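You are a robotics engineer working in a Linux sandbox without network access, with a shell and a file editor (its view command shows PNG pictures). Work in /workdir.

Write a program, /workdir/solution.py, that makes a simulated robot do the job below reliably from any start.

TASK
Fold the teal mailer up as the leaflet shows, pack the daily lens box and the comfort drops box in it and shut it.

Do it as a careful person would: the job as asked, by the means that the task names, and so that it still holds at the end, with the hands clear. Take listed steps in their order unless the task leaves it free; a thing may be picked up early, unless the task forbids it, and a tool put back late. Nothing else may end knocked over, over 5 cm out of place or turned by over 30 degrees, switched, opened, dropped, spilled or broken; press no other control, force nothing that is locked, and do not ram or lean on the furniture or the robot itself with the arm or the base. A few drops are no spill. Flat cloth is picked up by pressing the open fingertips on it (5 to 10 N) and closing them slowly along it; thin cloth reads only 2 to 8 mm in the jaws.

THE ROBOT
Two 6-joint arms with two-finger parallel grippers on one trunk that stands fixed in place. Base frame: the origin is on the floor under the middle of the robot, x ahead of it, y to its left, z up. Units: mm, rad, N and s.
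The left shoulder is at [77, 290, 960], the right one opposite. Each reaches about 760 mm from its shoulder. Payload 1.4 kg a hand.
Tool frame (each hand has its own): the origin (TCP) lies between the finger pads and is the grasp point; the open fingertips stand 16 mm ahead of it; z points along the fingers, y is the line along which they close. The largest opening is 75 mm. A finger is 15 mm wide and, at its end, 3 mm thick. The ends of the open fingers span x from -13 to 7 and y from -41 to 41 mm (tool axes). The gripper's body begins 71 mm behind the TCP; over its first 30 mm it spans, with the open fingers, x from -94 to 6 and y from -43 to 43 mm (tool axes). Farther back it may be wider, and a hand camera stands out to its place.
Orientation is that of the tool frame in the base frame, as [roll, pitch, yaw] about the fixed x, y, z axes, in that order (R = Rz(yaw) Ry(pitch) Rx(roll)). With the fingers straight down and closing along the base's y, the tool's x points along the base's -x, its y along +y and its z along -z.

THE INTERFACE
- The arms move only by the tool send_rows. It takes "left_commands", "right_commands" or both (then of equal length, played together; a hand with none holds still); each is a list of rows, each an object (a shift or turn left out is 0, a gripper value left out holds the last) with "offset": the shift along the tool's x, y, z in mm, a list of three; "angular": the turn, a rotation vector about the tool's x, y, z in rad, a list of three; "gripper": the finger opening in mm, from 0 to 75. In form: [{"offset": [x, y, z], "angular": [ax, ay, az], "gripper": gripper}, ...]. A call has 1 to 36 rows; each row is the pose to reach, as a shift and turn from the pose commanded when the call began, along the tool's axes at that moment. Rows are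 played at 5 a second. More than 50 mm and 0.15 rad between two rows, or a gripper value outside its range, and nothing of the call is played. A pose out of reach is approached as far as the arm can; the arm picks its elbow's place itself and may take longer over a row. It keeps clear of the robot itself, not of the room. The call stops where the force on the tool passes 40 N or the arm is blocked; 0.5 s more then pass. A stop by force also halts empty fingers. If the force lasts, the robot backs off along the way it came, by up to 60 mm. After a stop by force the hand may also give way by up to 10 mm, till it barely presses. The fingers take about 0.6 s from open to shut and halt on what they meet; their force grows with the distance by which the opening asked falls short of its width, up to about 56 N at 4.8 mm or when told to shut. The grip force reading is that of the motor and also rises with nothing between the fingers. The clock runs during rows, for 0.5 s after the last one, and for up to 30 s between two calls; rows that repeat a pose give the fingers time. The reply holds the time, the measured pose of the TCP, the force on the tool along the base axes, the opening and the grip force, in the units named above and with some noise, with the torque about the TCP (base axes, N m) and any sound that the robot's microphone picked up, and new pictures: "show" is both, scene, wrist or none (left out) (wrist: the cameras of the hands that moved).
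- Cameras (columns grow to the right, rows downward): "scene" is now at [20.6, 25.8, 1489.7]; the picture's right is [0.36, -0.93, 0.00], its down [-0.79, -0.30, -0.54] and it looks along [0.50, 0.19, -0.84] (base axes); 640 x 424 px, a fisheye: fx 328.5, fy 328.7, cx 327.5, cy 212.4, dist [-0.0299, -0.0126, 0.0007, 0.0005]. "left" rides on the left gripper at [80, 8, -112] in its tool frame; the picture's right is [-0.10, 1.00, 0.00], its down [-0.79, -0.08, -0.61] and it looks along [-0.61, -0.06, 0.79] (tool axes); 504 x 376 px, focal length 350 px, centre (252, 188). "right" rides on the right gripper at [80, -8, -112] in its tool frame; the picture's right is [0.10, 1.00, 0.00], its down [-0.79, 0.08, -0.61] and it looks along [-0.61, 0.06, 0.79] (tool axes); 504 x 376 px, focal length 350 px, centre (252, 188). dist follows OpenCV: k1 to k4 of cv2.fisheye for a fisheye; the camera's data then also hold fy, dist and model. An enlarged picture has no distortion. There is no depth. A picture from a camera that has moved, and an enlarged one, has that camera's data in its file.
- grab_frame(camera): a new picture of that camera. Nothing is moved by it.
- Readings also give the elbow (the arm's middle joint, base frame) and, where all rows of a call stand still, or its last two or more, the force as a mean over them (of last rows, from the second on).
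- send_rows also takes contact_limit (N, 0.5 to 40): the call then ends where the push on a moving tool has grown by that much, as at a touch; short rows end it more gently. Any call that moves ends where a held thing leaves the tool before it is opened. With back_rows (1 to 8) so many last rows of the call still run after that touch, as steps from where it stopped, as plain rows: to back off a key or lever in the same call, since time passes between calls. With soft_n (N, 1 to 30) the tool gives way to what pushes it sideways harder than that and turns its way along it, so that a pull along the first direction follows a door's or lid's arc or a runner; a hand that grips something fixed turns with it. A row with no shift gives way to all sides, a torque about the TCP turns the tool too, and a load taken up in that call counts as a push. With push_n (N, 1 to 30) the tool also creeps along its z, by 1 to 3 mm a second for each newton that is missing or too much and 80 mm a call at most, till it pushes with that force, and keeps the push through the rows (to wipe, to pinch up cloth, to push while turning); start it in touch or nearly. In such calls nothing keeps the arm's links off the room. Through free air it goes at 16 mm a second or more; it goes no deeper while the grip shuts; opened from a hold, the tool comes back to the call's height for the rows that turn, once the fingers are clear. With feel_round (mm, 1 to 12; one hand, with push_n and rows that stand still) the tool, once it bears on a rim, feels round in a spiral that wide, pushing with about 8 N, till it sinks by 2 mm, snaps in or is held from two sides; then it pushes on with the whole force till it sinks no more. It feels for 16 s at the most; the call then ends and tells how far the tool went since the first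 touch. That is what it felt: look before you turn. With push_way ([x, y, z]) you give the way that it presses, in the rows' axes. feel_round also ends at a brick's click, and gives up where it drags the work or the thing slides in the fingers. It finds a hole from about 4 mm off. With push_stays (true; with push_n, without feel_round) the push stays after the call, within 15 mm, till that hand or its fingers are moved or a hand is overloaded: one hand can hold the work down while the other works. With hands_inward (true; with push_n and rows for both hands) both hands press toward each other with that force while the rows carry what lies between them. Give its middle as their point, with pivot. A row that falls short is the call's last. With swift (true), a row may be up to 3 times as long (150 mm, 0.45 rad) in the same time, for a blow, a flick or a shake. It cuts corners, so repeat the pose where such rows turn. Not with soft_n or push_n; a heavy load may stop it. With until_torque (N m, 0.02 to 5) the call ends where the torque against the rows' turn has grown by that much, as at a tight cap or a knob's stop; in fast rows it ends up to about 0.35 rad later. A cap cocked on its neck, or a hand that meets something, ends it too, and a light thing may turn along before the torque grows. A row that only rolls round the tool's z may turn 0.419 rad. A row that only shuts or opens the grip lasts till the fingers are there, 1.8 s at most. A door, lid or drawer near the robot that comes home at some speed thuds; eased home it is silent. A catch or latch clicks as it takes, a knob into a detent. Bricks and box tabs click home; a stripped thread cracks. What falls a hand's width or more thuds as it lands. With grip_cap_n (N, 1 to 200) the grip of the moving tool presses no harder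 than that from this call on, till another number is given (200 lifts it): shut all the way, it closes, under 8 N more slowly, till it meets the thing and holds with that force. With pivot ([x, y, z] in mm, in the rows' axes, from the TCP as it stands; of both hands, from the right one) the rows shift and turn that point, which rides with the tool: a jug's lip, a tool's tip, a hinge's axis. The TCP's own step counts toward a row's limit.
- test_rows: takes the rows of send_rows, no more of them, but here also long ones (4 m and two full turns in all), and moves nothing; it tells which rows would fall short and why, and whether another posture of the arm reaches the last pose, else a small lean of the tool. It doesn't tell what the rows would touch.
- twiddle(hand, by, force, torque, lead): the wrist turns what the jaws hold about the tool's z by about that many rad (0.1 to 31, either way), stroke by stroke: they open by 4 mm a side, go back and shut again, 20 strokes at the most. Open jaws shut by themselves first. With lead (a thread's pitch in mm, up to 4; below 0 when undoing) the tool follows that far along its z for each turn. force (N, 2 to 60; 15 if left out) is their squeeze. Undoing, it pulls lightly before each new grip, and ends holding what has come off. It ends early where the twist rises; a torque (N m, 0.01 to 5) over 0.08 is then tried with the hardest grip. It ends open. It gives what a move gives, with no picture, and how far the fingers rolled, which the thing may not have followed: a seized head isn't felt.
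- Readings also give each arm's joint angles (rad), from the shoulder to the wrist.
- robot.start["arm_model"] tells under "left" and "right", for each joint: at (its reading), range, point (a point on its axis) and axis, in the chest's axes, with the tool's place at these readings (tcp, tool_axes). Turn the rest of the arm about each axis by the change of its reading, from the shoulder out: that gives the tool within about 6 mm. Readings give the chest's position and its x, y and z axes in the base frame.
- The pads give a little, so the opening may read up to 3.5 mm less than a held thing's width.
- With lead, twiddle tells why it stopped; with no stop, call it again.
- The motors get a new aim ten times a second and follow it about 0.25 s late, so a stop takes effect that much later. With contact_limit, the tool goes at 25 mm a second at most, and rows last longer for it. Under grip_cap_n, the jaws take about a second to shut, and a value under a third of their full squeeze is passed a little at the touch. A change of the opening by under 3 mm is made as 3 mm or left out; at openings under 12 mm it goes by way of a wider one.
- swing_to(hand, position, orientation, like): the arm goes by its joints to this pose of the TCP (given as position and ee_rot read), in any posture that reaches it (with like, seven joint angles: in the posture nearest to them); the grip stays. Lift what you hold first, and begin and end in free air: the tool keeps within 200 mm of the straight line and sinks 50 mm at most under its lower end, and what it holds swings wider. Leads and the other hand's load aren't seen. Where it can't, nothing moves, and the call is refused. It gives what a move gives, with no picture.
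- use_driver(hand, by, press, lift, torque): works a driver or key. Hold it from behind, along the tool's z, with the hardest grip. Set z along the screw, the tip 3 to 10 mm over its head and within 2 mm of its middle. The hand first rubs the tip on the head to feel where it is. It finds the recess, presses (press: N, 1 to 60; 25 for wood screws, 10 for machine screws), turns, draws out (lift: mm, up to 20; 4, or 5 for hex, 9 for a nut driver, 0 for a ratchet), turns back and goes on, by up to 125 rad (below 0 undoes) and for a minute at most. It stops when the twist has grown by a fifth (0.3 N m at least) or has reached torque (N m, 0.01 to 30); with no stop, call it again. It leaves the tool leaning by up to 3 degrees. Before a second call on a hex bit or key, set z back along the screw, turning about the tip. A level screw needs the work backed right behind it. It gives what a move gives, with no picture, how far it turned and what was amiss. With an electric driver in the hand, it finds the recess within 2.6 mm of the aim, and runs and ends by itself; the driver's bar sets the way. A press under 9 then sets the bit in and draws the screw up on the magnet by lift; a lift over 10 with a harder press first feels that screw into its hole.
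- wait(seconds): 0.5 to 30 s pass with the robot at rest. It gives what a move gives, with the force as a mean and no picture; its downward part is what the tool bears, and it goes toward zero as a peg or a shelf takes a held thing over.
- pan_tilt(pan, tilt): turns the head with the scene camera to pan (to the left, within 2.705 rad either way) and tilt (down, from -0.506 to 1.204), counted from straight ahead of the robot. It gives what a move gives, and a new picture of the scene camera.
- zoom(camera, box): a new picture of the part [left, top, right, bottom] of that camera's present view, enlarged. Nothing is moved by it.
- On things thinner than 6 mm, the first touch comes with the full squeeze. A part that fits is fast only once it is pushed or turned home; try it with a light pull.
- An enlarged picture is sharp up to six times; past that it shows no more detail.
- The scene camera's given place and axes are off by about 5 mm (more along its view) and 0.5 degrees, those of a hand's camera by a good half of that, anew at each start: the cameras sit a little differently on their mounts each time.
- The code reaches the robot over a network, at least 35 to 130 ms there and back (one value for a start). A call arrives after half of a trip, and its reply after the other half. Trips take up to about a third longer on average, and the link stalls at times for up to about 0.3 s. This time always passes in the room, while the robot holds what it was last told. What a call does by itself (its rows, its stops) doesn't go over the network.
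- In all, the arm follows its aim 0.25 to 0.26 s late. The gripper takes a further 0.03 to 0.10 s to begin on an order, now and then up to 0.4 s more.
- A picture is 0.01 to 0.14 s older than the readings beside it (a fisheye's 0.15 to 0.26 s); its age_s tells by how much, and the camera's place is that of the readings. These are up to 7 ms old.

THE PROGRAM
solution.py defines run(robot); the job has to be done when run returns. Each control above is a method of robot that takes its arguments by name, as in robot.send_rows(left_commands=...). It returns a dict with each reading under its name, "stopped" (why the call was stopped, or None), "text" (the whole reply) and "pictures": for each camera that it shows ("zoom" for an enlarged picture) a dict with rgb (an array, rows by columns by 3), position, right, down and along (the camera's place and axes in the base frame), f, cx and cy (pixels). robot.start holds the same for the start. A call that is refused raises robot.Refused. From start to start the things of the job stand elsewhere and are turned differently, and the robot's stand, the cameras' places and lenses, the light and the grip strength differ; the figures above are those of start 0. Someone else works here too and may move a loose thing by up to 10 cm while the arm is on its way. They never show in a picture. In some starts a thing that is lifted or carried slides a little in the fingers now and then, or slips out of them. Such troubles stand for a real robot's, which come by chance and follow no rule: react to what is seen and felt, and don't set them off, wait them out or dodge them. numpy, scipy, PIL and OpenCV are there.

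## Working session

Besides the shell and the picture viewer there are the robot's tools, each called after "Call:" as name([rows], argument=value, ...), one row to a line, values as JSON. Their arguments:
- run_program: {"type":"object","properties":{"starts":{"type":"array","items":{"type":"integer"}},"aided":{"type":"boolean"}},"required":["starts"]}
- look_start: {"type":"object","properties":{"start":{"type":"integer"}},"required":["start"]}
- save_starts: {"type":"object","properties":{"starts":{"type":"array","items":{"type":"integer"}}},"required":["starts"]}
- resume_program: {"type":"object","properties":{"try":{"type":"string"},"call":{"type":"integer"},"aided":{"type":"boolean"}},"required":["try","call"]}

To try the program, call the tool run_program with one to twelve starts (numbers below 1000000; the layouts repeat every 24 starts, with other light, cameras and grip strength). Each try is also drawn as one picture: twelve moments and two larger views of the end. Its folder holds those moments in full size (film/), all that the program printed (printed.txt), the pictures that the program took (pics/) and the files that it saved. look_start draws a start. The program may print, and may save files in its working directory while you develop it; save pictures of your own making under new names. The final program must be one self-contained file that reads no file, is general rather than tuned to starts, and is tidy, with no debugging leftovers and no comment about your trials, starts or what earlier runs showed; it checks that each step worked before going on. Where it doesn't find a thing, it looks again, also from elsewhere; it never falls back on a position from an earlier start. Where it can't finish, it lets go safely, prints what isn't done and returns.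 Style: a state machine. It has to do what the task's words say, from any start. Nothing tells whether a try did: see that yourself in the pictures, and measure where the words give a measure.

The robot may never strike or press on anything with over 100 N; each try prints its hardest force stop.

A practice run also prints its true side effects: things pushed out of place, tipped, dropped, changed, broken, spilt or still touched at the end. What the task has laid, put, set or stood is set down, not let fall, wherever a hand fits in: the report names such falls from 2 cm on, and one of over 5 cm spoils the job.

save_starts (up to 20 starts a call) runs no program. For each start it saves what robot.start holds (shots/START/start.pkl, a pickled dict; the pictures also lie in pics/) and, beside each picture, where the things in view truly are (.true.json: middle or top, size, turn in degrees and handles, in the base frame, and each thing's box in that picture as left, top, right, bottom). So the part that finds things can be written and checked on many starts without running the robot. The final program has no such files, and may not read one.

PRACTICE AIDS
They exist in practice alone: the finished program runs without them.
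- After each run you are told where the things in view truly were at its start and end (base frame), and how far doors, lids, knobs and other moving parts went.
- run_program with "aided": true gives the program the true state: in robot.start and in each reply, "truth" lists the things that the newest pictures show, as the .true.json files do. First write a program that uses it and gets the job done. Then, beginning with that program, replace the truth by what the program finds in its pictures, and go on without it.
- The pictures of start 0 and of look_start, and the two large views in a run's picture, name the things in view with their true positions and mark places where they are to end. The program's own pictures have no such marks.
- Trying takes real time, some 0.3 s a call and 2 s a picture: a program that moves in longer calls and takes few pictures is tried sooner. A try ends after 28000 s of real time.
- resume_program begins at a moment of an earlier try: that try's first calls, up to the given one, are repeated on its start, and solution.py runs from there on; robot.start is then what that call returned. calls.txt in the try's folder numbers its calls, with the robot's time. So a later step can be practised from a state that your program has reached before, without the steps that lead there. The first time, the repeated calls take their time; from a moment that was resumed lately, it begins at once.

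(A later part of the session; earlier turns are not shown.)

Call:
resume_program(try="runs/027_start0", call=372, aided=true)

```text
start 0: the program ran to its end; ended at 483 s after 131 calls; force stops 0; side effects: order mailer right front ear is still touched; order mailer right back ear is still touched; picture: runs/039_start0/film.png
truly, at the start (base frame, mm): teal mailer middle [461.0, -58.0, 741.0], turned -86.0 degrees; daily lens box middle [450.0, 282.0, 750.0], turned 140.0 degrees; teal mailer inside top [465.0, -57.0, 743.0], turned -86.0 degrees; comfort drops box middle [468.0, -362.0, 749.0], turned -164.0 degrees; teal mailer left front ear middle [370.0, 45.0, 741.0], turned to -0.0 degrees (shut 90.0, open 0.0); teal mailer left inner wall middle [448.0, 131.0, 741.0], turned to 0.0 degrees (shut 90.0, open 0.0); teal mailer left wall top middle [450.0, 97.0, 741.0], turned to 0.0 degrees (shut 90.0, open 0.0); teal mailer left outer wall middle [453.0, 62.0, 741.0], turned to -0.0 degrees (shut 90.0, open 0.0); teal mailer front wall middle [376.0, -63.0, 741.0], turned to 0.0 degrees (shut 90.0, open 0.0); teal mailer left back ear middle [537.0, 56.0, 741.0], turned to 0.0 degrees (shut 90.0, open 0.0); mailing box middle [617.0, -518.0, 770.0], turned 155.0 degrees; teal mailer back wall middle [546.0, -52.0, 741.0], turned to -0.0 degrees (shut 90.0, open 0.0); teal mailer right front ear middle [384.0, -172.0, 741.0], turned to -0.0 degrees (shut 90.0, open 0.0); teal mailer left lid wing middle [623.0, 53.0, 741.0], turned to 0.0 degrees (shut 90.0, open 0.0); teal mailer right inner wall middle [473.0, -246.0, 741.0], turned to 0.0 degrees (shut 90.0, open 0.0); teal mailer right outer wall middle [469.0, -177.0,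 741.0], turned to -0.0 degrees (shut 90.0, open 0.0)
truly, at the end (base frame, mm): teal mailer middle [383.0, -8.0, 742.0], turned -89.0 degrees; daily lens box middle [450.0, 282.0, 750.0], turned 140.0 degrees; teal mailer inside top [387.0, -8.0, 743.0], turned -89.0 degrees; teal mailer left outer wall middle [382.0, 80.0, 773.0], turned to 89.9 degrees (shut 90.0, open 0.0); teal mailer left inner wall middle [382.0, 73.0, 776.0], turned to 106.3 degrees (shut 90.0, open 0.0); teal mailer left front ear middle [348.0, 76.0, 774.0], turned to 89.5 degrees (shut 90.0, open 0.0); teal mailer right back ear middle [413.0, -93.0, 771.0], turned to 90.7 degrees (shut 90.0, open 0.0); teal mailer right front ear middle [350.0, -93.0, 774.0], turned to 90.8 degrees (shut 90.0, open 0.0); teal mailer right outer wall middle [384.0, -128.0, 742.0], turned to 0.2 degrees (shut 90.0, open 0.0); teal mailer right wall top middle [385.0, -163.0, 742.0], turned to -0.2 degrees (shut 90.0, open 0.0); teal mailer front wall middle [325.0, -9.0, 773.0], turned to 83.0 degrees (shut 90.0, open 0.0); teal mailer back wall middle [436.0, -8.0, 773.0], turned to 91.3 degrees (shut 90.0, open 0.0); teal mailer right inner wall middle [385.0, -198.0, 742.0], turned to 0.2 degrees (shut 90.0, open 0.0); teal mailer left lid wing middle [433.0, 92.0, 857.0], turned to 1.3 degrees (shut 90.0, open 0.0); teal mailer right lid wing middle [436.0, -108.0, 857.0], turned to 0.0 degrees (shut 90.0, open 0.0); teal mailer lid middle [435.0, -8.0, 857.0], turned to -0.6 degrees (shut 90.0, open 0.0)
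truly, parts that move: teal mailer left front ear turns from 90 (shut) to 0 (open) degrees: -0 at the start, -0 to 91.9 on the way, 89.5 at the end; teal mailer left inner wall turns from 90 (shut) to 0 (open) degrees: 0 at the start, 0 to 110.6 on the way, 106.3 at the end; teal mailer left wall top turns from 90 (shut) to 0 (open) degrees: 0 at the start, 0 to 86.1 on the way, 72.8 at the end; teal mailer left outer wall turns from 90 (shut) to 0 (open) degrees: -0 at the start, -0 to 90.5 on the way, 89.9 at the end; teal mailer front wall turns from 90 (shut) to 0 (open) degrees: 0 at the start, 0 to 87.3 on the way, 83 at the end; teal mailer left back ear turns from 90 (shut) to 0 (open) degrees: 0 at the start, 0 to 100.9 on the way, 89.5 at the end; teal mailer back wall turns from 90 (shut) to 0 (open) degrees: -0 at the start, -0 to 91.3 on the way, 91.3 at the end; teal mailer right front ear turns from 90 (shut) to 0 (open) degrees: -0 at the start, -0 to 90.8 on the way, 90.8 at the end
look: M(383,-1,741) y0 t0  | 
under: M(375,-3,806) y0 t19 back=67.9 front=53.0 | l e[-1  0 -1] F[ 3  1 -3] w0 r e[-3  0  0] F[ 0  0 -2] w2
look: M(379,-3,742) y0 t0 Li=6.4 Lo=12.1 Lt=7.1 back=67.8 front=87.1 | l e[ 3  0 -2] F[ 2  1 -3] w0 r e[-3 -2 -1] F[-1 -2 30] w2 P[  0   0 -20]
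look: M(380,-6,741) y0 t0 Li=19.6 Lo=90.4 Lt=67.7 back=67.7 front=86.5 | l e[-2 -5 -1] F[-2  2  3] w46 P[ 1 -1 -4] r e[2 1 0] F[ 0  0 -2] w30
look: M(382,-9,741) y1 t0 Li=19.0 Lo=90.3 Lt=67.0 back=91.2 front=82.9 | l e[ 0 -8 -1] F[1 0 2] w46 P[ 1 -1 -4] r e[2 0 1] F[-3 -3 26] w2 P[  0   0 -14]
250: M(382,-9,741) y1 t0 Li=66.1 Lo=90.1 Lt=85.9 back=91.2 front=83.0 | l e[ 3 -4  2] F[-1 -1  3] w30 r e[2 0 1] F[-2 -2 25] w2 P[  0   0 -14]
moved: M(382,-9,741) y1 t0 Li=74.3 Lo=90.0 Lt=86.1 back=91.2 front=83.0 | l e[ 3 -6  1] F[ 0 -2  0] w30 r e[2 0 1] F[-3 -3 26] w2 P[  0   0 -14]
cap7: M(382,-9,742) y1 t0 Li=81.6 Lo=89.7 Lt=84.0 back=91.3 front=83.0 | l e[ 3 -6  1] F[0 0 1] w20 r e[2 0 1] F[-3 -1 24] w2 P[  0   0 -14]
cap12: M(382,-9,741) y1 t0 Li=82.7 Lo=89.5 Lt=83.4 back=91.3 front=83.0 | l e[ 3 -6  1] F[ 2 -2  1] w19 r e[2 0 1] F[-3 -1 25] w2 P[  0   0 -14]
cap17: M(382,-9,742) y1 t0 Li=86.4 Lo=89.4 Lt=81.1 back=91.3 front=83.0 | l e[ 3 -6  1] F[1 0 0] w18 r e[2 0 1] F[-2 -1 26] w2 P[  0   0 -14]
down: M(382,-9,741) y1 t0 Li=87.0 Lo=89.4 Lt=80.6 back=91.3 front=83.0 | l e[ 3 -7  3] F[-3  2 23] w18 P[  0   0 -12] r e[2 0 1] F[-2 -2 25] w2 P[  0   0 -14]
cap23: M(382,-9,741) y1 t0 Li=91.8 Lo=89.5 Lt=77.5 back=91.3 front=83.0 | l e[ 4 -4  4] F[-3 -1  4] w17 r e[1 0 1] F[-3 -1 25] w2 P[  0   0 -14]
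cap30: M(382,-9,741) y1 t0 Li=97.7 Lo=89.7 Lt=73.9 back=91.3 front=83.0 | l e[ 4 -4  5] F[-3  2  4] w15 r e[1 0 1] F[-2 -2 25] w2 P[  0   0 -14]
down: M(382,-9,741) y1 t0 Li=104.7 Lo=90.1 Lt=69.9 back=91.3 front=83.0 | l e[ 2 -2  4] F[-10   5  35] w13 P[  0   0 -12] r e[2 0 1] F[-2  0 25] w2 P[  0   0 -14]
cap40: M(383,-8,742) y1 t0 Li=107.4 Lo=89.9 Lt=72.7 back=91.3 front=83.0 | l e[ 3 -2  1] F[-2  1  0] w9 r e[1 0 1] F[-1 -1 24] w2 P[  0   0 -14]
open: M(383,-8,742) y1 t0 Li=106.3 Lo=89.9 Lt=72.8 back=91.3 front=83.0 | l e[ 5 -3  3] F[-2  3  1] w30 r e[1 0 1] F[-2 -2 25] w2 P[  0   0 -14]
```

```bash
cd /workdir; ls; ls src dev runs; wc -l src/*
```

```text
__pycache__
dev
pics
runs
shots
solution.py
src
start0
dev:
aid.py
at.py
cal0.pkl
cl.py
core.py
e1.py
e10.py
e2.py
e3.py
e4.py
e5.py
e6.py
e7.py
e8.py
e9.py
exp_common.py
geo.py
kin.py
lib0.py
mk.sh
mock.py
sh.py
t10.py
t11.py
t12.py
t13.py
t14.py
t15.py
t16.py
t2.py
t3.py
t4.py
t5.py
t6.py
t7.py
t8.py
t9.py
t_kin.py
v1.py
v2.py
v3.py
vis0.py
work.py

runs:
002_start1
003_start0
004_start0
005_start0
006_start0
007_start0
008_start0
009_start0
010_start0
011_start0
012_start0
013_start0
014_start0
015_start0
016_start0
017_start0
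018_start0
019_start0
020_start0
021_start0
022_start0
023_start0
024_start0
025_start0
026_start0
027_start0
028_start0
029_start0
030_start0
031_start0
032_start0
033_start0
034_start0
035_start0
036_start0
037_start0
038_start0
039_start0

src:
00_head.py
10_arm.py
20_blank.py
30_rig.py
60_job.py
   94 src/00_head.py
  108 src/10_arm.py
   69 src/20_blank.py
  275 src/30_rig.py
  334 src/60_job.py
  880 total
```

```bash
cd /workdir; cat src/00_head.py src/10_arm.py src/20_blank.py
```

```text
"""Folds the teal mailer, packs the lens box and the drops box in it and shuts it.

Units are mm, N and s; the angles of creases and of leaning tools are in degrees.
The mailer's own frame has its origin on the table under the middle of its base,
u toward the lid, v to the left and z up.
"""
from collections import namedtuple

import cv2
import numpy as np
from scipy.optimize import least_squares
from scipy.spatial.transform import Rotation

X, Y, Z = np.eye(3)
MIRROR = np.diag([1.0, -1.0, 1.0])
TABLE = 740.0


class Trouble(Exception):
    """A step could not be carried out as planned."""


# ---------------------------------------------------------------- geometry

def unit(v):
    return np.asarray(v, float) / np.linalg.norm(v)


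def cross(a, b):
    return np.array([a[1] * b[2] - a[2] * b[1], a[2] * b[0] - a[0] * b[2], a[0] * b[1] - a[1] * b[0]])


def sind(degrees):
    return np.sin(np.radians(degrees))


def cosd(degrees):
    return np.cos(np.radians(degrees))


def rotation(vector):
    return cv2.Rodrigues(np.asarray(vector, float))[0]


def rotation_vector(matrix):
    return Rotation.from_matrix(matrix).as_rotvec()


def turn(axis, degrees):
    return rotation(np.asarray(axis, float) * np.radians(degrees))


def pointing(fingers, closing):
    """Tool axes with the fingers along one direction, closing as nearly as can be along another."""
    z = unit(fingers)
    y = unit(closing - z * (z @ closing))
    return np.column_stack([cross(y, z), y, z])


def leaning(toward, tilt, camera):
    """Tool axes for fingers that point down, tilted toward one bearing, with the camera at another."""
    return turn([sind(toward), -cosd(toward), 0], tilt) @ turn(Z, camera) @ np.diag([1.0, -1.0, -1.0])


class Pose(namedtuple('Pose', 'p R')):
    """A place and its axes."""

    def at(self, *point):
        return self.p + self.R @ np.ravel(point)

    def map(self, points):
        return self.p + points @ self.R.T

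    def local(self, points):
        return (points - self.p) @ self.R

    def then(self, other):
        return Pose(self.at(other.p), self.R @ other.R)

    def shifted(self, by):
        return Pose(self.p + by, self.R)

    def toward(self, other, share):
        swing = rotation_vector(self.R.T @ other.R)
        return Pose(self.p + share * (other.p - self.p), self.R @ rotation(share * swing))

    def gap(self, other):
        """Distance in mm and angle in rad to another pose."""
        return np.linalg.norm(other.p - self.p), np.linalg.norm(rotation_vector(self.R.T @ other.R))

    def mirrored(self, side):
        return self if side > 0 else Pose(MIRROR @ self.p, MIRROR @ self.R @ MIRROR)


# ---------------------------------------------------------------- arms

JOINT_LOW = np.array([-2.583, -1.535, 0.3, -1.535, 0.035, -2.059])
JOINT_HIGH = np.array([3.019, 2.059, 3.054, 1.535, 3.106, 2.059])
ARM_BASE = np.array([60.0, -300.0, 960.0])
UPPER_ARM, FOREARM, FOREARM_BEND, WRIST_LINK = 264.0, 252.24, 0.2402, 74.0
WRIST_IN_TOOL = np.array([-44.0, 0.0, -166.3])
STIFFNESS = np.array([300.0, 300.0, 300.0, 14.0, 10.0, 10.0])       # N m per rad
FRICTION_LAG = np.array([1.0, 4.5, 2.5, 10.0, 11.0, 10.0]) / 1000   # rad
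GEAR_SAG = np.array([0.0, -0.6, -2.0, -8.0, -5.0, 0.0]) / 1000      # rad per N m of weight borne
LINK_WEIGHTS = np.array([6.9, 11.8, 9.5, 3.9, 5.9])
TIP = np.array([1.5, 0.0, 16.0])

# Capsules round the hand (link 0), wrist (1) and forearm (2): link, two ends, radius.
CAPSULES = np.array([
    (0, -5, 0, 5, -70, 0, -58, 8), (0, -5, 28, -85, -80, 28, -85, 17), (0, -5, -28, -85, -80, -28, -85, 17),
    (0, -44, 0, -100, -44, 0, -160, 34), (0, -20, -4, -122, 85, -8, -120, 8), (0, 86, -8, -120, 88, -8, -120, 17),
    (1, 0, 0, 0, -55, 0, 0, 41), (1, -30, 0, -20, 0, 0, -74, 39), (1, 0, -15, -74, 0, 15, -74, 41),
    (2, 0, 0, 0, 0, 0, -200, 43)], float)
FINGER_BALLS = np.array([(1.5, 1, 13, 5), (-2, 2, 2, 8), (-5, 3, -12, 11), (-3, 5, -30, 11), (-24, 5, -30, 12),
                         (-3, 8, -52, 12), (-28, 8, -52, 13), (-55, 8, -52, 13)], float)


def right_arm(q):
    """Shoulder, elbow, both wrist joints, tool pose and the joints' axes of the right arm."""
    out = np.array([np.cos(q[0]), np.sin(q[0]), 0.0])
    across = cross(Z, out)
    upper, fore, link = (out * np.sin(a) + Z * np.cos(a) for a in (q[1], q[1] + q[2] - FOREARM_BEND, q[1:4].sum()))
    points = ARM_BASE + np.cumsum([20 * out, UPPER_ARM * upper, FOREARM * fore, WRIST_LINK * link], axis=0)
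    normal = cross(across, link)
    z = np.cos(q[4]) * across + np.sin(q[4]) * link
    x = np.cos(q[5]) * normal + np.sin(q[5]) * cross(z, normal)
    axes = np.column_stack([x, cross(z, x), z])
    return points, Pose(points[3] - axes @ WRIST_IN_TOOL, axes), np.array([Z, across, across, across, normal, z])


def forward(side, q):
    return right_arm(q)[1].mirrored(-side)


def inverse(side, pose):
    """Joint angles for a tool pose, or None where it is out of reach."""
    pose = pose.mirrored(-side)
    wrist = pose.at(WRIST_IN_TOOL) - ARM_BASE
    bearing = np.arctan2(wrist[1], wrist[0])
    out = np.array([np.cos(bearing), np.sin(bearing), 0.0])
    across, z = cross(Z, out), pose.R[:, 2]
    link = unit(z - (z @ across) * across)
    normal = cross(across, link)
    joint = wrist - WRIST_LINK * link - 20 * out
    fold = (joint @ joint - UPPER_ARM ** 2 - FOREARM ** 2) / (2 * UPPER_ARM * FOREARM)
    if abs(fold) > 1:
        return None
    shoulder = np.arctan2(joint @ out, joint[2]) - np.arctan2(FOREARM * np.sqrt(1 - fold ** 2), UPPER_ARM + FOREARM * fold)
    elbow = np.arccos(fold) + FOREARM_BEND
    pitch = (np.arctan2(link @ out, link[2]) - shoulder - elbow + np.pi) % (2 * np.pi) - np.pi
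    q = np.array([bearing, shoulder, elbow, pitch, np.arccos(np.clip(z @ across, -1, 1)),
                  np.arctan2(-pose.R[:, 1] @ normal, pose.R[:, 0] @ normal)])
    return q if (q > JOINT_LOW).all() and (q < JOINT_HIGH).all() else None


def joint_torques(q, forces):
    """Torques in N m that right-arm forces [(last joint, point, force), ...] put on the joints."""
    points, _, axes = right_arm(q)
    origins = np.array([ARM_BASE, *points, points[3]])
    torques = np.zeros(6)
    for last, point, force in forces:
        torques[:last] += (np.cross(point - origins, force) * axes).sum(1)[:last] / 1000
    return torques


def sag(q):
    """How far the links hang beyond what the motors read."""
    points, tool, _ = right_arm(q)
    places = [*points, tool.at(-40, 0, -90)]
    return -GEAR_SAG * joint_torques(q, [(min(i + 1, 5), p, -Z * w) for i, (p, w) in enumerate(zip(places, LINK_WEIGHTS))])


def arm_balls(side, q, grip):
    """Centres and radii of balls that cover fingers, hand, wrist and forearm."""
    points, tool, axes = right_arm(q)
    links = [tool]
    for a, b in ((points[2], points[3]), (points[1], points[2])):
        links.append(Pose(b, pointing(b - a, axes[1])))
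    share = np.linspace(0, 1, 6)[:, None]
    centres = [links[int(c[0])].map(c[1:4] * (1 - share) + c[4:7] * share) for c in CAPSULES]
    for finger in (1, -1):
        centres.append(tool.map((FINGER_BALLS[:, :3] + Y * grip / 2) * [1, finger, 1]))
    radii = np.concatenate([np.repeat(CAPSULES[:, 7], 6), FINGER_BALLS[:, 3], FINGER_BALLS[:, 3]])
    return np.vstack(centres) * [1, -side, 1], radii


def tip_corner(axes, way, grip=0.0):
    """The corner of the fingertips that lies farthest along a direction, in tool axes."""
    corners = np.array([(x, y * (grip / 2 + 2.5), 16.0) for x in (-4, 7) for y in (1, -1)])
    return corners[np.argmax(corners @ axes.T @ way)]


def placing(point, axes, tool_point=TIP):
    """The tool pose with these axes that has one of its points at the given place."""
    return Pose(point - axes @ np.asarray(tool_point, float), axes)


def touching(point, axes, way, grip=0.0):
    """The tool pose whose foremost fingertip corner along a direction is at the given place."""
    return placing(point, axes, tip_corner(axes, way, grip))


# ---------------------------------------------------------------- the mailer

CARD = 3.0
Panel = namedtuple('Panel', 'parent pivot axis outline')


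def arc(u, v, radius, start, end):
    return [(u + radius * cosd(a), v + radius * sind(a)) for a in np.linspace(start, end, 6)]


def oblong(u0, u1, v0, v1):
    return [(u0, v0), (u1, v0), (u1, v1), (u0, v1)]


def die_cut():
    """The panels of the flat blank, parents first. A crease's angle grows as its panel folds up."""
    tuck = [(219.5, -72), *arc(255.5, -52, 20, -90, 0), *arc(255.5, 52, 20, 0, 90), (219.5, 72)]
    front = [(-54, -85), (-54, 85), (-116, 85), *arc(-116, 0, 11, 90, -90), (-116, -85)]
    ear = np.array([(56.5, 85), (114.5, 85), (113, 110), (98, 134), (60, 134), (56.5, 130)])
    inner = [(-51, 158.4), (51, 158.4), (47.5, 217.5), (38, 217.5), (37, 220.5), (18, 220.5), (17, 217.5),
             (-17, 217.5), (-18, 220.5), (-37, 220.5), (-38, 217.5), (-47.5, 217.5)]
    wing = [(118, 76.5), (212, 76.5), (194, 130), (161, 130), (140, 116), (129, 106), (123, 97), (120, 88)]
    panels = {'base': (None, (0, 0), Z, oblong(-54, 54, -88, 88)),
              'front': ('base', (-54, 0), Y, front),
              'back': ('base', (54, 0), -Y, oblong(54, 117.5, -85, 85)),
              'lid': ('back', (117.5, 0), -Y, oblong(117.5, 219.5, -76.5, 76.5)),
              'tuck': ('lid', (219.5, 0), -Y, tuck)}
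    for side in (1, -1):
        for name, parent, v, outline in (('front ear', 'front', 85, ear * [-1, 1]), ('back ear', 'back', 85, ear),
                                         ('outer', 'base', 88, oblong(-54.5, 54.5, 88, 151.4)),
                                         ('top', ('outer', side), 151.4, oblong(-51, 51, 151.4, 158.4)),
                                         ('inner', ('top', side), 158.4, inner), ('wing', 'lid', 76.5, wing)):
            panels[name, side] = (parent, (0, side * v), side * X, np.array(outline) * [1, side])
    return {name: Panel(parent, np.array([*pivot, CARD / 2]), axis, np.array(outline, float))
            for name, (parent, pivot, axis, outline) in panels.items()}


PANELS = die_cut()


class Mailer:
    """Where the mailer is and how far each crease is folded."""

    def __init__(self, pose, angles=None):
        self.pose = pose
        self.angles = {name: 0.0 for name in PANELS if name != 'base'}
        self.angles.update(angles or {})

    def folded(self, angles):
        return Mailer(self.pose, {**self.angles, **angles})

    def frames(self):
        """For each panel, the pose that takes places on the flat blank to where they are now."""
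        frames = {'base': self.pose}
        for name, angle in self.angles.items():
            panel = PANELS[name]
            axes = turn(panel.axis, angle)
            frames[name] = frames[panel.parent].then(Pose(panel.pivot - axes @ panel.pivot, axes))
        return frames

    def blocks(self):
        """The panels as blocks: the pose of the middle and the half sizes."""
        blocks = []
        for name, frame in self.frames().items():
            low, high = PANELS[name].outline.min(0), PANELS[name].outline.max(0)
            blocks.append((Pose(frame.at(*(low + high) / 2, CARD / 2), frame.R), [*(high - low) / 2, CARD / 2]))
        return blocks
```

```bash
cd /workdir; cat src/30_rig.py
```

```text
# ---------------------------------------------------------------- moving the hands

ROW_SHIFT, ROW_TURN, ROWS_A_CALL = 45.0, 0.14, 36
PARKED = placing(np.array([300.0, 400.0, 930.0]), leaning(0, 0, 200))
MOUNTING_PLATE = (Pose(np.array([40.0, 0.0, 880.0]), np.eye(3)), [112.0, 405.0, 13.0])

NO_PUSH = np.zeros(3)

# A place on a hand's way: the tool's true pose, the opening, and the force that the fingertips are to exert there.
Way = namedtuple('Way', 'pose grip push', defaults=(None, NO_PUSH))


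class Hand:
    """One arm: what it reads, what it was told, and how far both are from where it truly is."""

    def __init__(self, name, side):
        self.name, self.side = name, side
        self.offsets = np.zeros(6)      # true joint angles less the readings, without the sag
        self.mount = np.zeros(6)        # shift and turn of the hand's camera from its given place
        self.trim = np.zeros(6)         # what has to be added to the joints' aims where the hand is now
        self.slack = np.zeros(6)        # the way, -1 to 1, in which each joint's friction was last taken up
        self.reading = self.command = self.aim = self.grip = self.width = self.force = None

    def read(self, reply):
        self.reading = Pose(np.array(reply[self.name + '_position'], float),
                            Rotation.from_euler('xyz', reply[self.name + '_ee_rot']).as_matrix())
        self.width = reply[self.name + '_width']
        self.force = np.array(reply[self.name + '_contact_force'], float)

    def joints(self, pose):
        q = inverse(self.side, pose)
        if q is None:
            raise Trouble(f'a pose is out of the {self.name} arm\'s reach')
        return q

    def torques(self, q, push):
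        """What the joints bear while the fingertips exert a force."""
        return joint_torques(q, [(6, right_arm(q)[1].at(TIP), push * [1, -self.side, 1])])

    def pose(self):
        """Where the tool truly is."""
        q = self.joints(self.reading)
        flex = 0 if self.aim is None else GEAR_SAG * self.torques(q, self.aim.push)
        return forward(self.side, q + self.offsets + sag(q) + flex)

    def lag(self):
        """From where the fingertips are to where they should be."""
        return self.aim.pose.at(TIP) - self.pose().at(TIP)

    def compliance(self):
        """The fingertips' give in mm per N."""
        q = self.joints(self.aim.pose)
        levers = np.array([self.torques(q, way) for way in (X, Y, Z)])
        return 1000 * levers * (1 / STIFFNESS - GEAR_SAG) @ levers.T

    def wanted(self, way):
        """The joint aims that would hold the tool at this place on its way, but for friction."""
        q = self.joints(way.pose)
        return q - self.offsets - sag(q) + self.torques(q, way.push) * (1 / STIFFNESS - GEAR_SAG)

    def order(self, way):
        """The pose to command so that the tool truly comes to this place on its way."""
        wanted = self.wanted(way)
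        self.slack = np.clip(self.slack + (wanted - self.wanted(self.aim)) / FRICTION_LAG, -1, 1)
        self.aim = way
        return forward(self.side, wanted + self.trim + self.slack * FRICTION_LAG)

    def forget(self):
        """Take the hand's aim to be where it is, as after a stop."""
        self.aim = None
        self.command, self.aim, self.trim, self.slack = self.reading, Way(self.pose()), np.zeros(6), np.zeros(6)


def rows_between(a, b, pace):
    distance, angle = a.gap(b)
    return max(1, int(np.ceil(max(distance / pace, angle / ROW_TURN))))


class Rig:
    """Moves the hands in true coordinates."""

    def __init__(self, robot):
        self.robot = robot
        self.left, self.right = Hand('left', 1), Hand('right', -1)
        self.hands = {1: self.left, -1: self.right}
        self.sounds = ''
        self.take(robot.start)
        for hand in self.hands.values():
            hand.forget()
            hand.grip = hand.width

    def take(self, reply):
        self.reply = reply
        for hand in self.hands.values():
            hand.read(reply)
        return reply

    def play(self, rows, **options):
        """Sends rows {hand: [(commanded pose, opening), ...]}. Returns False if they were stopped."""
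        for first in range(0, len(next(iter(rows.values()))), ROWS_A_CALL):
            call = {}
            for hand, poses in rows.items():
                call[hand.name + '_commands'] = [
                    {'offset': hand.command.local(pose.p).tolist(), 'gripper': float(grip),
                     'angular': rotation_vector(hand.command.R.T @ pose.R).tolist()}
                    for pose, grip in poses[first:first + ROWS_A_CALL]]
            verdict = self.robot.test_rows(**call)['text']
            if 'fall short' in verdict:
                for hand in rows:
                    hand.aim = Way(hand.pose())
                raise Trouble('a move would fall short: ' + verdict[:300])
            reply = self.take(self.robot.send_rows(**call, **options))
            for hand, poses in rows.items():
                hand.command, hand.grip = poses[first:first + ROWS_A_CALL][-1]
            if reply['stopped']:
                for hand in self.hands.values():
                    hand.forget()
                return False
        return True

    def follow(self, paths, pace=ROW_SHIFT, hold=0, **options):
        """Takes hands along {hand: [Way, ...]} in step, at most pace mm a row, then holds for some rows."""
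        for hand, path in paths.items():
            for way in path:
                hand.joints(way.pose)
        rows = {hand: [(hand.command, hand.grip)] for hand in paths}
        for i in range(max(map(len, paths.values()))):
            ways = {hand: path[min(i, len(path) - 1)] for hand, path in paths.items()}
            starts = {hand: hand.aim for hand in paths}
            count = max(rows_between(starts[hand].pose, way.pose, pace) for hand, way in ways.items())
            for share in np.arange(1, count + 1) / count:
                orders = {hand: hand.order(blend(starts[hand], way, share)) for hand, way in ways.items()}
                parts = max(rows_between(rows[hand][-1][0], order, ROW_SHIFT + 4) for hand, order in orders.items())
                for hand, order in orders.items():
                    last, grip = rows[hand][-1]
                    grip = grip if ways[hand].grip is None else ways[hand].grip
                    rows[hand] += [(last.toward(order, (k + 1) / parts), grip) for k in range(parts)]
        return self.play({hand: poses[1:] + poses[-1:] * hold for hand, poses in rows.items()}, **options)

    def go(self, paths, **options):
        """As follow, but carries on where card only slid between the fingers; any other stop is trouble."""
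        resting = {hand: [hand.aim] for hand in self.hands.values()}
        for _ in range(6):
            if self.follow(paths, **options):
                return
            if 'left the tool' not in self.reply['stopped']:
                break
            paths = {**resting, **{hand: remainder(path, hand.aim.pose) for hand, path in paths.items()}}
        raise Trouble('a move was stopped: ' + self.reply['stopped'])

    def move(self, hand, pose, grip=None, push=NO_PUSH, **options):
        self.go({hand: [Way(pose, grip, push)]}, **options)

    def strive(self, hand, path, limit, stride=2):
        """Takes a hand along a path against a load, pushing the harder the more it lags, up to a limit in N."""
        extra = np.zeros(3)
        for first in range(0, len(path) + 2 * stride, stride):
            if first >= len(path) and np.linalg.norm(hand.lag()) < 1.5:
                break
            ways = path[min(first, len(path) - 1):first + stride]
            self.go({hand: [way._replace(push=capped(way.push + extra, limit)) for way in ways]})
            extra = hand.aim.push - ways[-1].push + 0.7 * np.linalg.solve(hand.compliance() + 0.8 * np.eye(3), hand.lag())

    def ease(self, hand, path, **options):
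        """Takes a hand along a path while its push fades away."""
        shares = np.clip(np.linspace(1, -0.4, len(path)), 0, 1)
        self.go({hand: [way._replace(push=hand.aim.push * share) for way, share in zip(path, shares)]}, **options)

    def set_grip(self, hand, grip, **options):
        self.go({hand: [hand.aim._replace(grip=grip)]}, hold=2, **options)

    def settle(self, *hands, tolerance=0.8):
        """Takes out what the soft joints leave between the aim of free hands and their readings."""
        for _ in range(3):
            off = [hand for hand in hands if np.linalg.norm(hand.lag()) > tolerance]
            if not off:
                return
            for hand in off:
                error = hand.joints(hand.aim.pose) - hand.joints(hand.pose())
                slack = np.clip(hand.slack + 2 * error / FRICTION_LAG * (error * hand.slack < 0), -1, 1)
                hand.trim, hand.slack = np.clip(hand.trim + 0.8 * error, -0.03, 0.03), slack
            self.go({hand: [hand.aim] for hand in off}, hold=1)

    def anchor(self, hand):
        """Commands the present aim of a free hand outright, so that the rows that follow start from a known pose."""
        hand.trim = np.zeros(6)
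        order = hand.order(hand.aim)
        self.take(self.robot.swing_to(
            hand=hand.name, position=order.p.tolist(), orientation=Rotation.from_matrix(order.R).as_euler('xyz').tolist(),
            like=np.insert(hand.joints(order), 2, 0.0).tolist()))
        hand.command = order

    def wait(self, seconds):
        self.take(self.robot.wait(seconds=seconds))

    def clearance(self, hand, blocks):
        """A function that gives the room round the arm at given joint angles."""
        other = self.hands[-hand.side]
        other_centres, other_radii = arm_balls(other.side, other.joints(other.aim.pose), other.grip)
        blocks = [*blocks, MOUNTING_PLATE]
        middles, axes = np.array([b[0].p for b in blocks]), np.array([b[0].R for b in blocks])
        halves = np.array([b[1] for b in blocks])

        def room(q, grip):
            centres, radii = arm_balls(hand.side, q, grip)
            beyond = np.maximum(np.abs((centres - middles[:, None]) @ axes) - halves[:, None], 0)
            apart = np.linalg.norm(centres[:, None] - other_centres, axis=2) - other_radii
            return (np.minimum.reduce([np.linalg.norm(beyond, axis=2).min(0), apart.min(1), centres[:, 2] - TABLE]) - radii).min()
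        return room

    def travel(self, hand, pose, blocks, grip=None):
        """Takes a hand to a pose by its joints, on a way that keeps clear of the blocks and the other arm."""
        grip = hand.grip if grip is None else grip
        route = plan_route(hand.side, hand.joints(hand.aim.pose), hand.joints(pose),
                           lambda q, room=self.clearance(hand, blocks): room(q, grip))
        if abs(grip - hand.grip) > 1 and grip < hand.grip:
            self.set_grip(hand, grip)
        hand.trim = np.zeros(6)
        self.go({hand: [Way(forward(hand.side, q), grip) for q in route]})


def capped(vector, limit):
    return vector * limit / max(np.linalg.norm(vector), limit)


def remainder(path, pose):
    """What is left of a path from its nearest place to a pose."""
    return path[np.argmin([np.dot(pose.gap(way.pose), [1, 100]) for way in path]):]


def blend(a, b, share):
    return Way(a.pose.toward(b.pose, share), b.grip, a.push + share * (b.push - a.push))


def joint_steps(side, a, b, shift, angle):
    """Joint angles from a (left out) to b, so close that the tool moves by no more than shift and angle between them."""
    poses = [forward(side, a + (b - a) * share) for share in np.linspace(0, 1, 5)]
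    steps = np.max([p.gap(q) for p, q in zip(poses, poses[1:])], axis=0) / [shift, angle]
    count = max(1, int(np.ceil(4 * steps.max())))
    return [a + (b - a) * (k + 1) / count for k in range(count)]


def plan_route(side, start, goal, room, margin=22.0):
    """Joint angles from start to goal, straight or by way of one or two postures, that leave room round the arm."""
    ends = [(forward(side, q), min(room(q), margin) - 2) for q in (start, goal)]

    def free(a, b):
        steps = joint_steps(side, a, b, 12, 0.07)
        for q in steps[len(steps) // 2::-4] + steps[::-1]:
            pose = forward(side, q)
            needed = min(near + 0.15 * np.dot(pose.gap(end), [1, 100]) for end, near in ends)
            if room(q) < min(margin, needed):
                return False
        return True

    def vias():
        yield []
        random = np.random.default_rng(0)
        for spread in np.repeat(np.linspace(0.3, 1.6, 14), 30):
            posts = []
            for share in ([random.uniform(0.1, 0.9)] if random.random() < 0.5 else [0.1, 0.9]):
                pose = forward(side, start + share * (goal - start))
                shift = (random.normal(size=3) * 60 + [0, 40 * side, 70]) * spread
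                posts.append(inverse(side, Pose(pose.p + shift, rotation(random.normal(size=3) * 0.2 * spread) @ pose.R)))
            if all(q is not None and (q > JOINT_LOW + 0.08).all() and (q < JOINT_HIGH - 0.08).all() and room(q) > margin
                   for q in posts):
                yield posts

    for posts in vias():
        legs = list(zip([start, *posts], [*posts, goal]))
        if all(free(a, b) for a, b in legs):
            return [q for a, b in legs for q in joint_steps(side, a, b, ROW_SHIFT - 6, ROW_TURN - 0.025)]
    raise Trouble('no free way for the arm')
```

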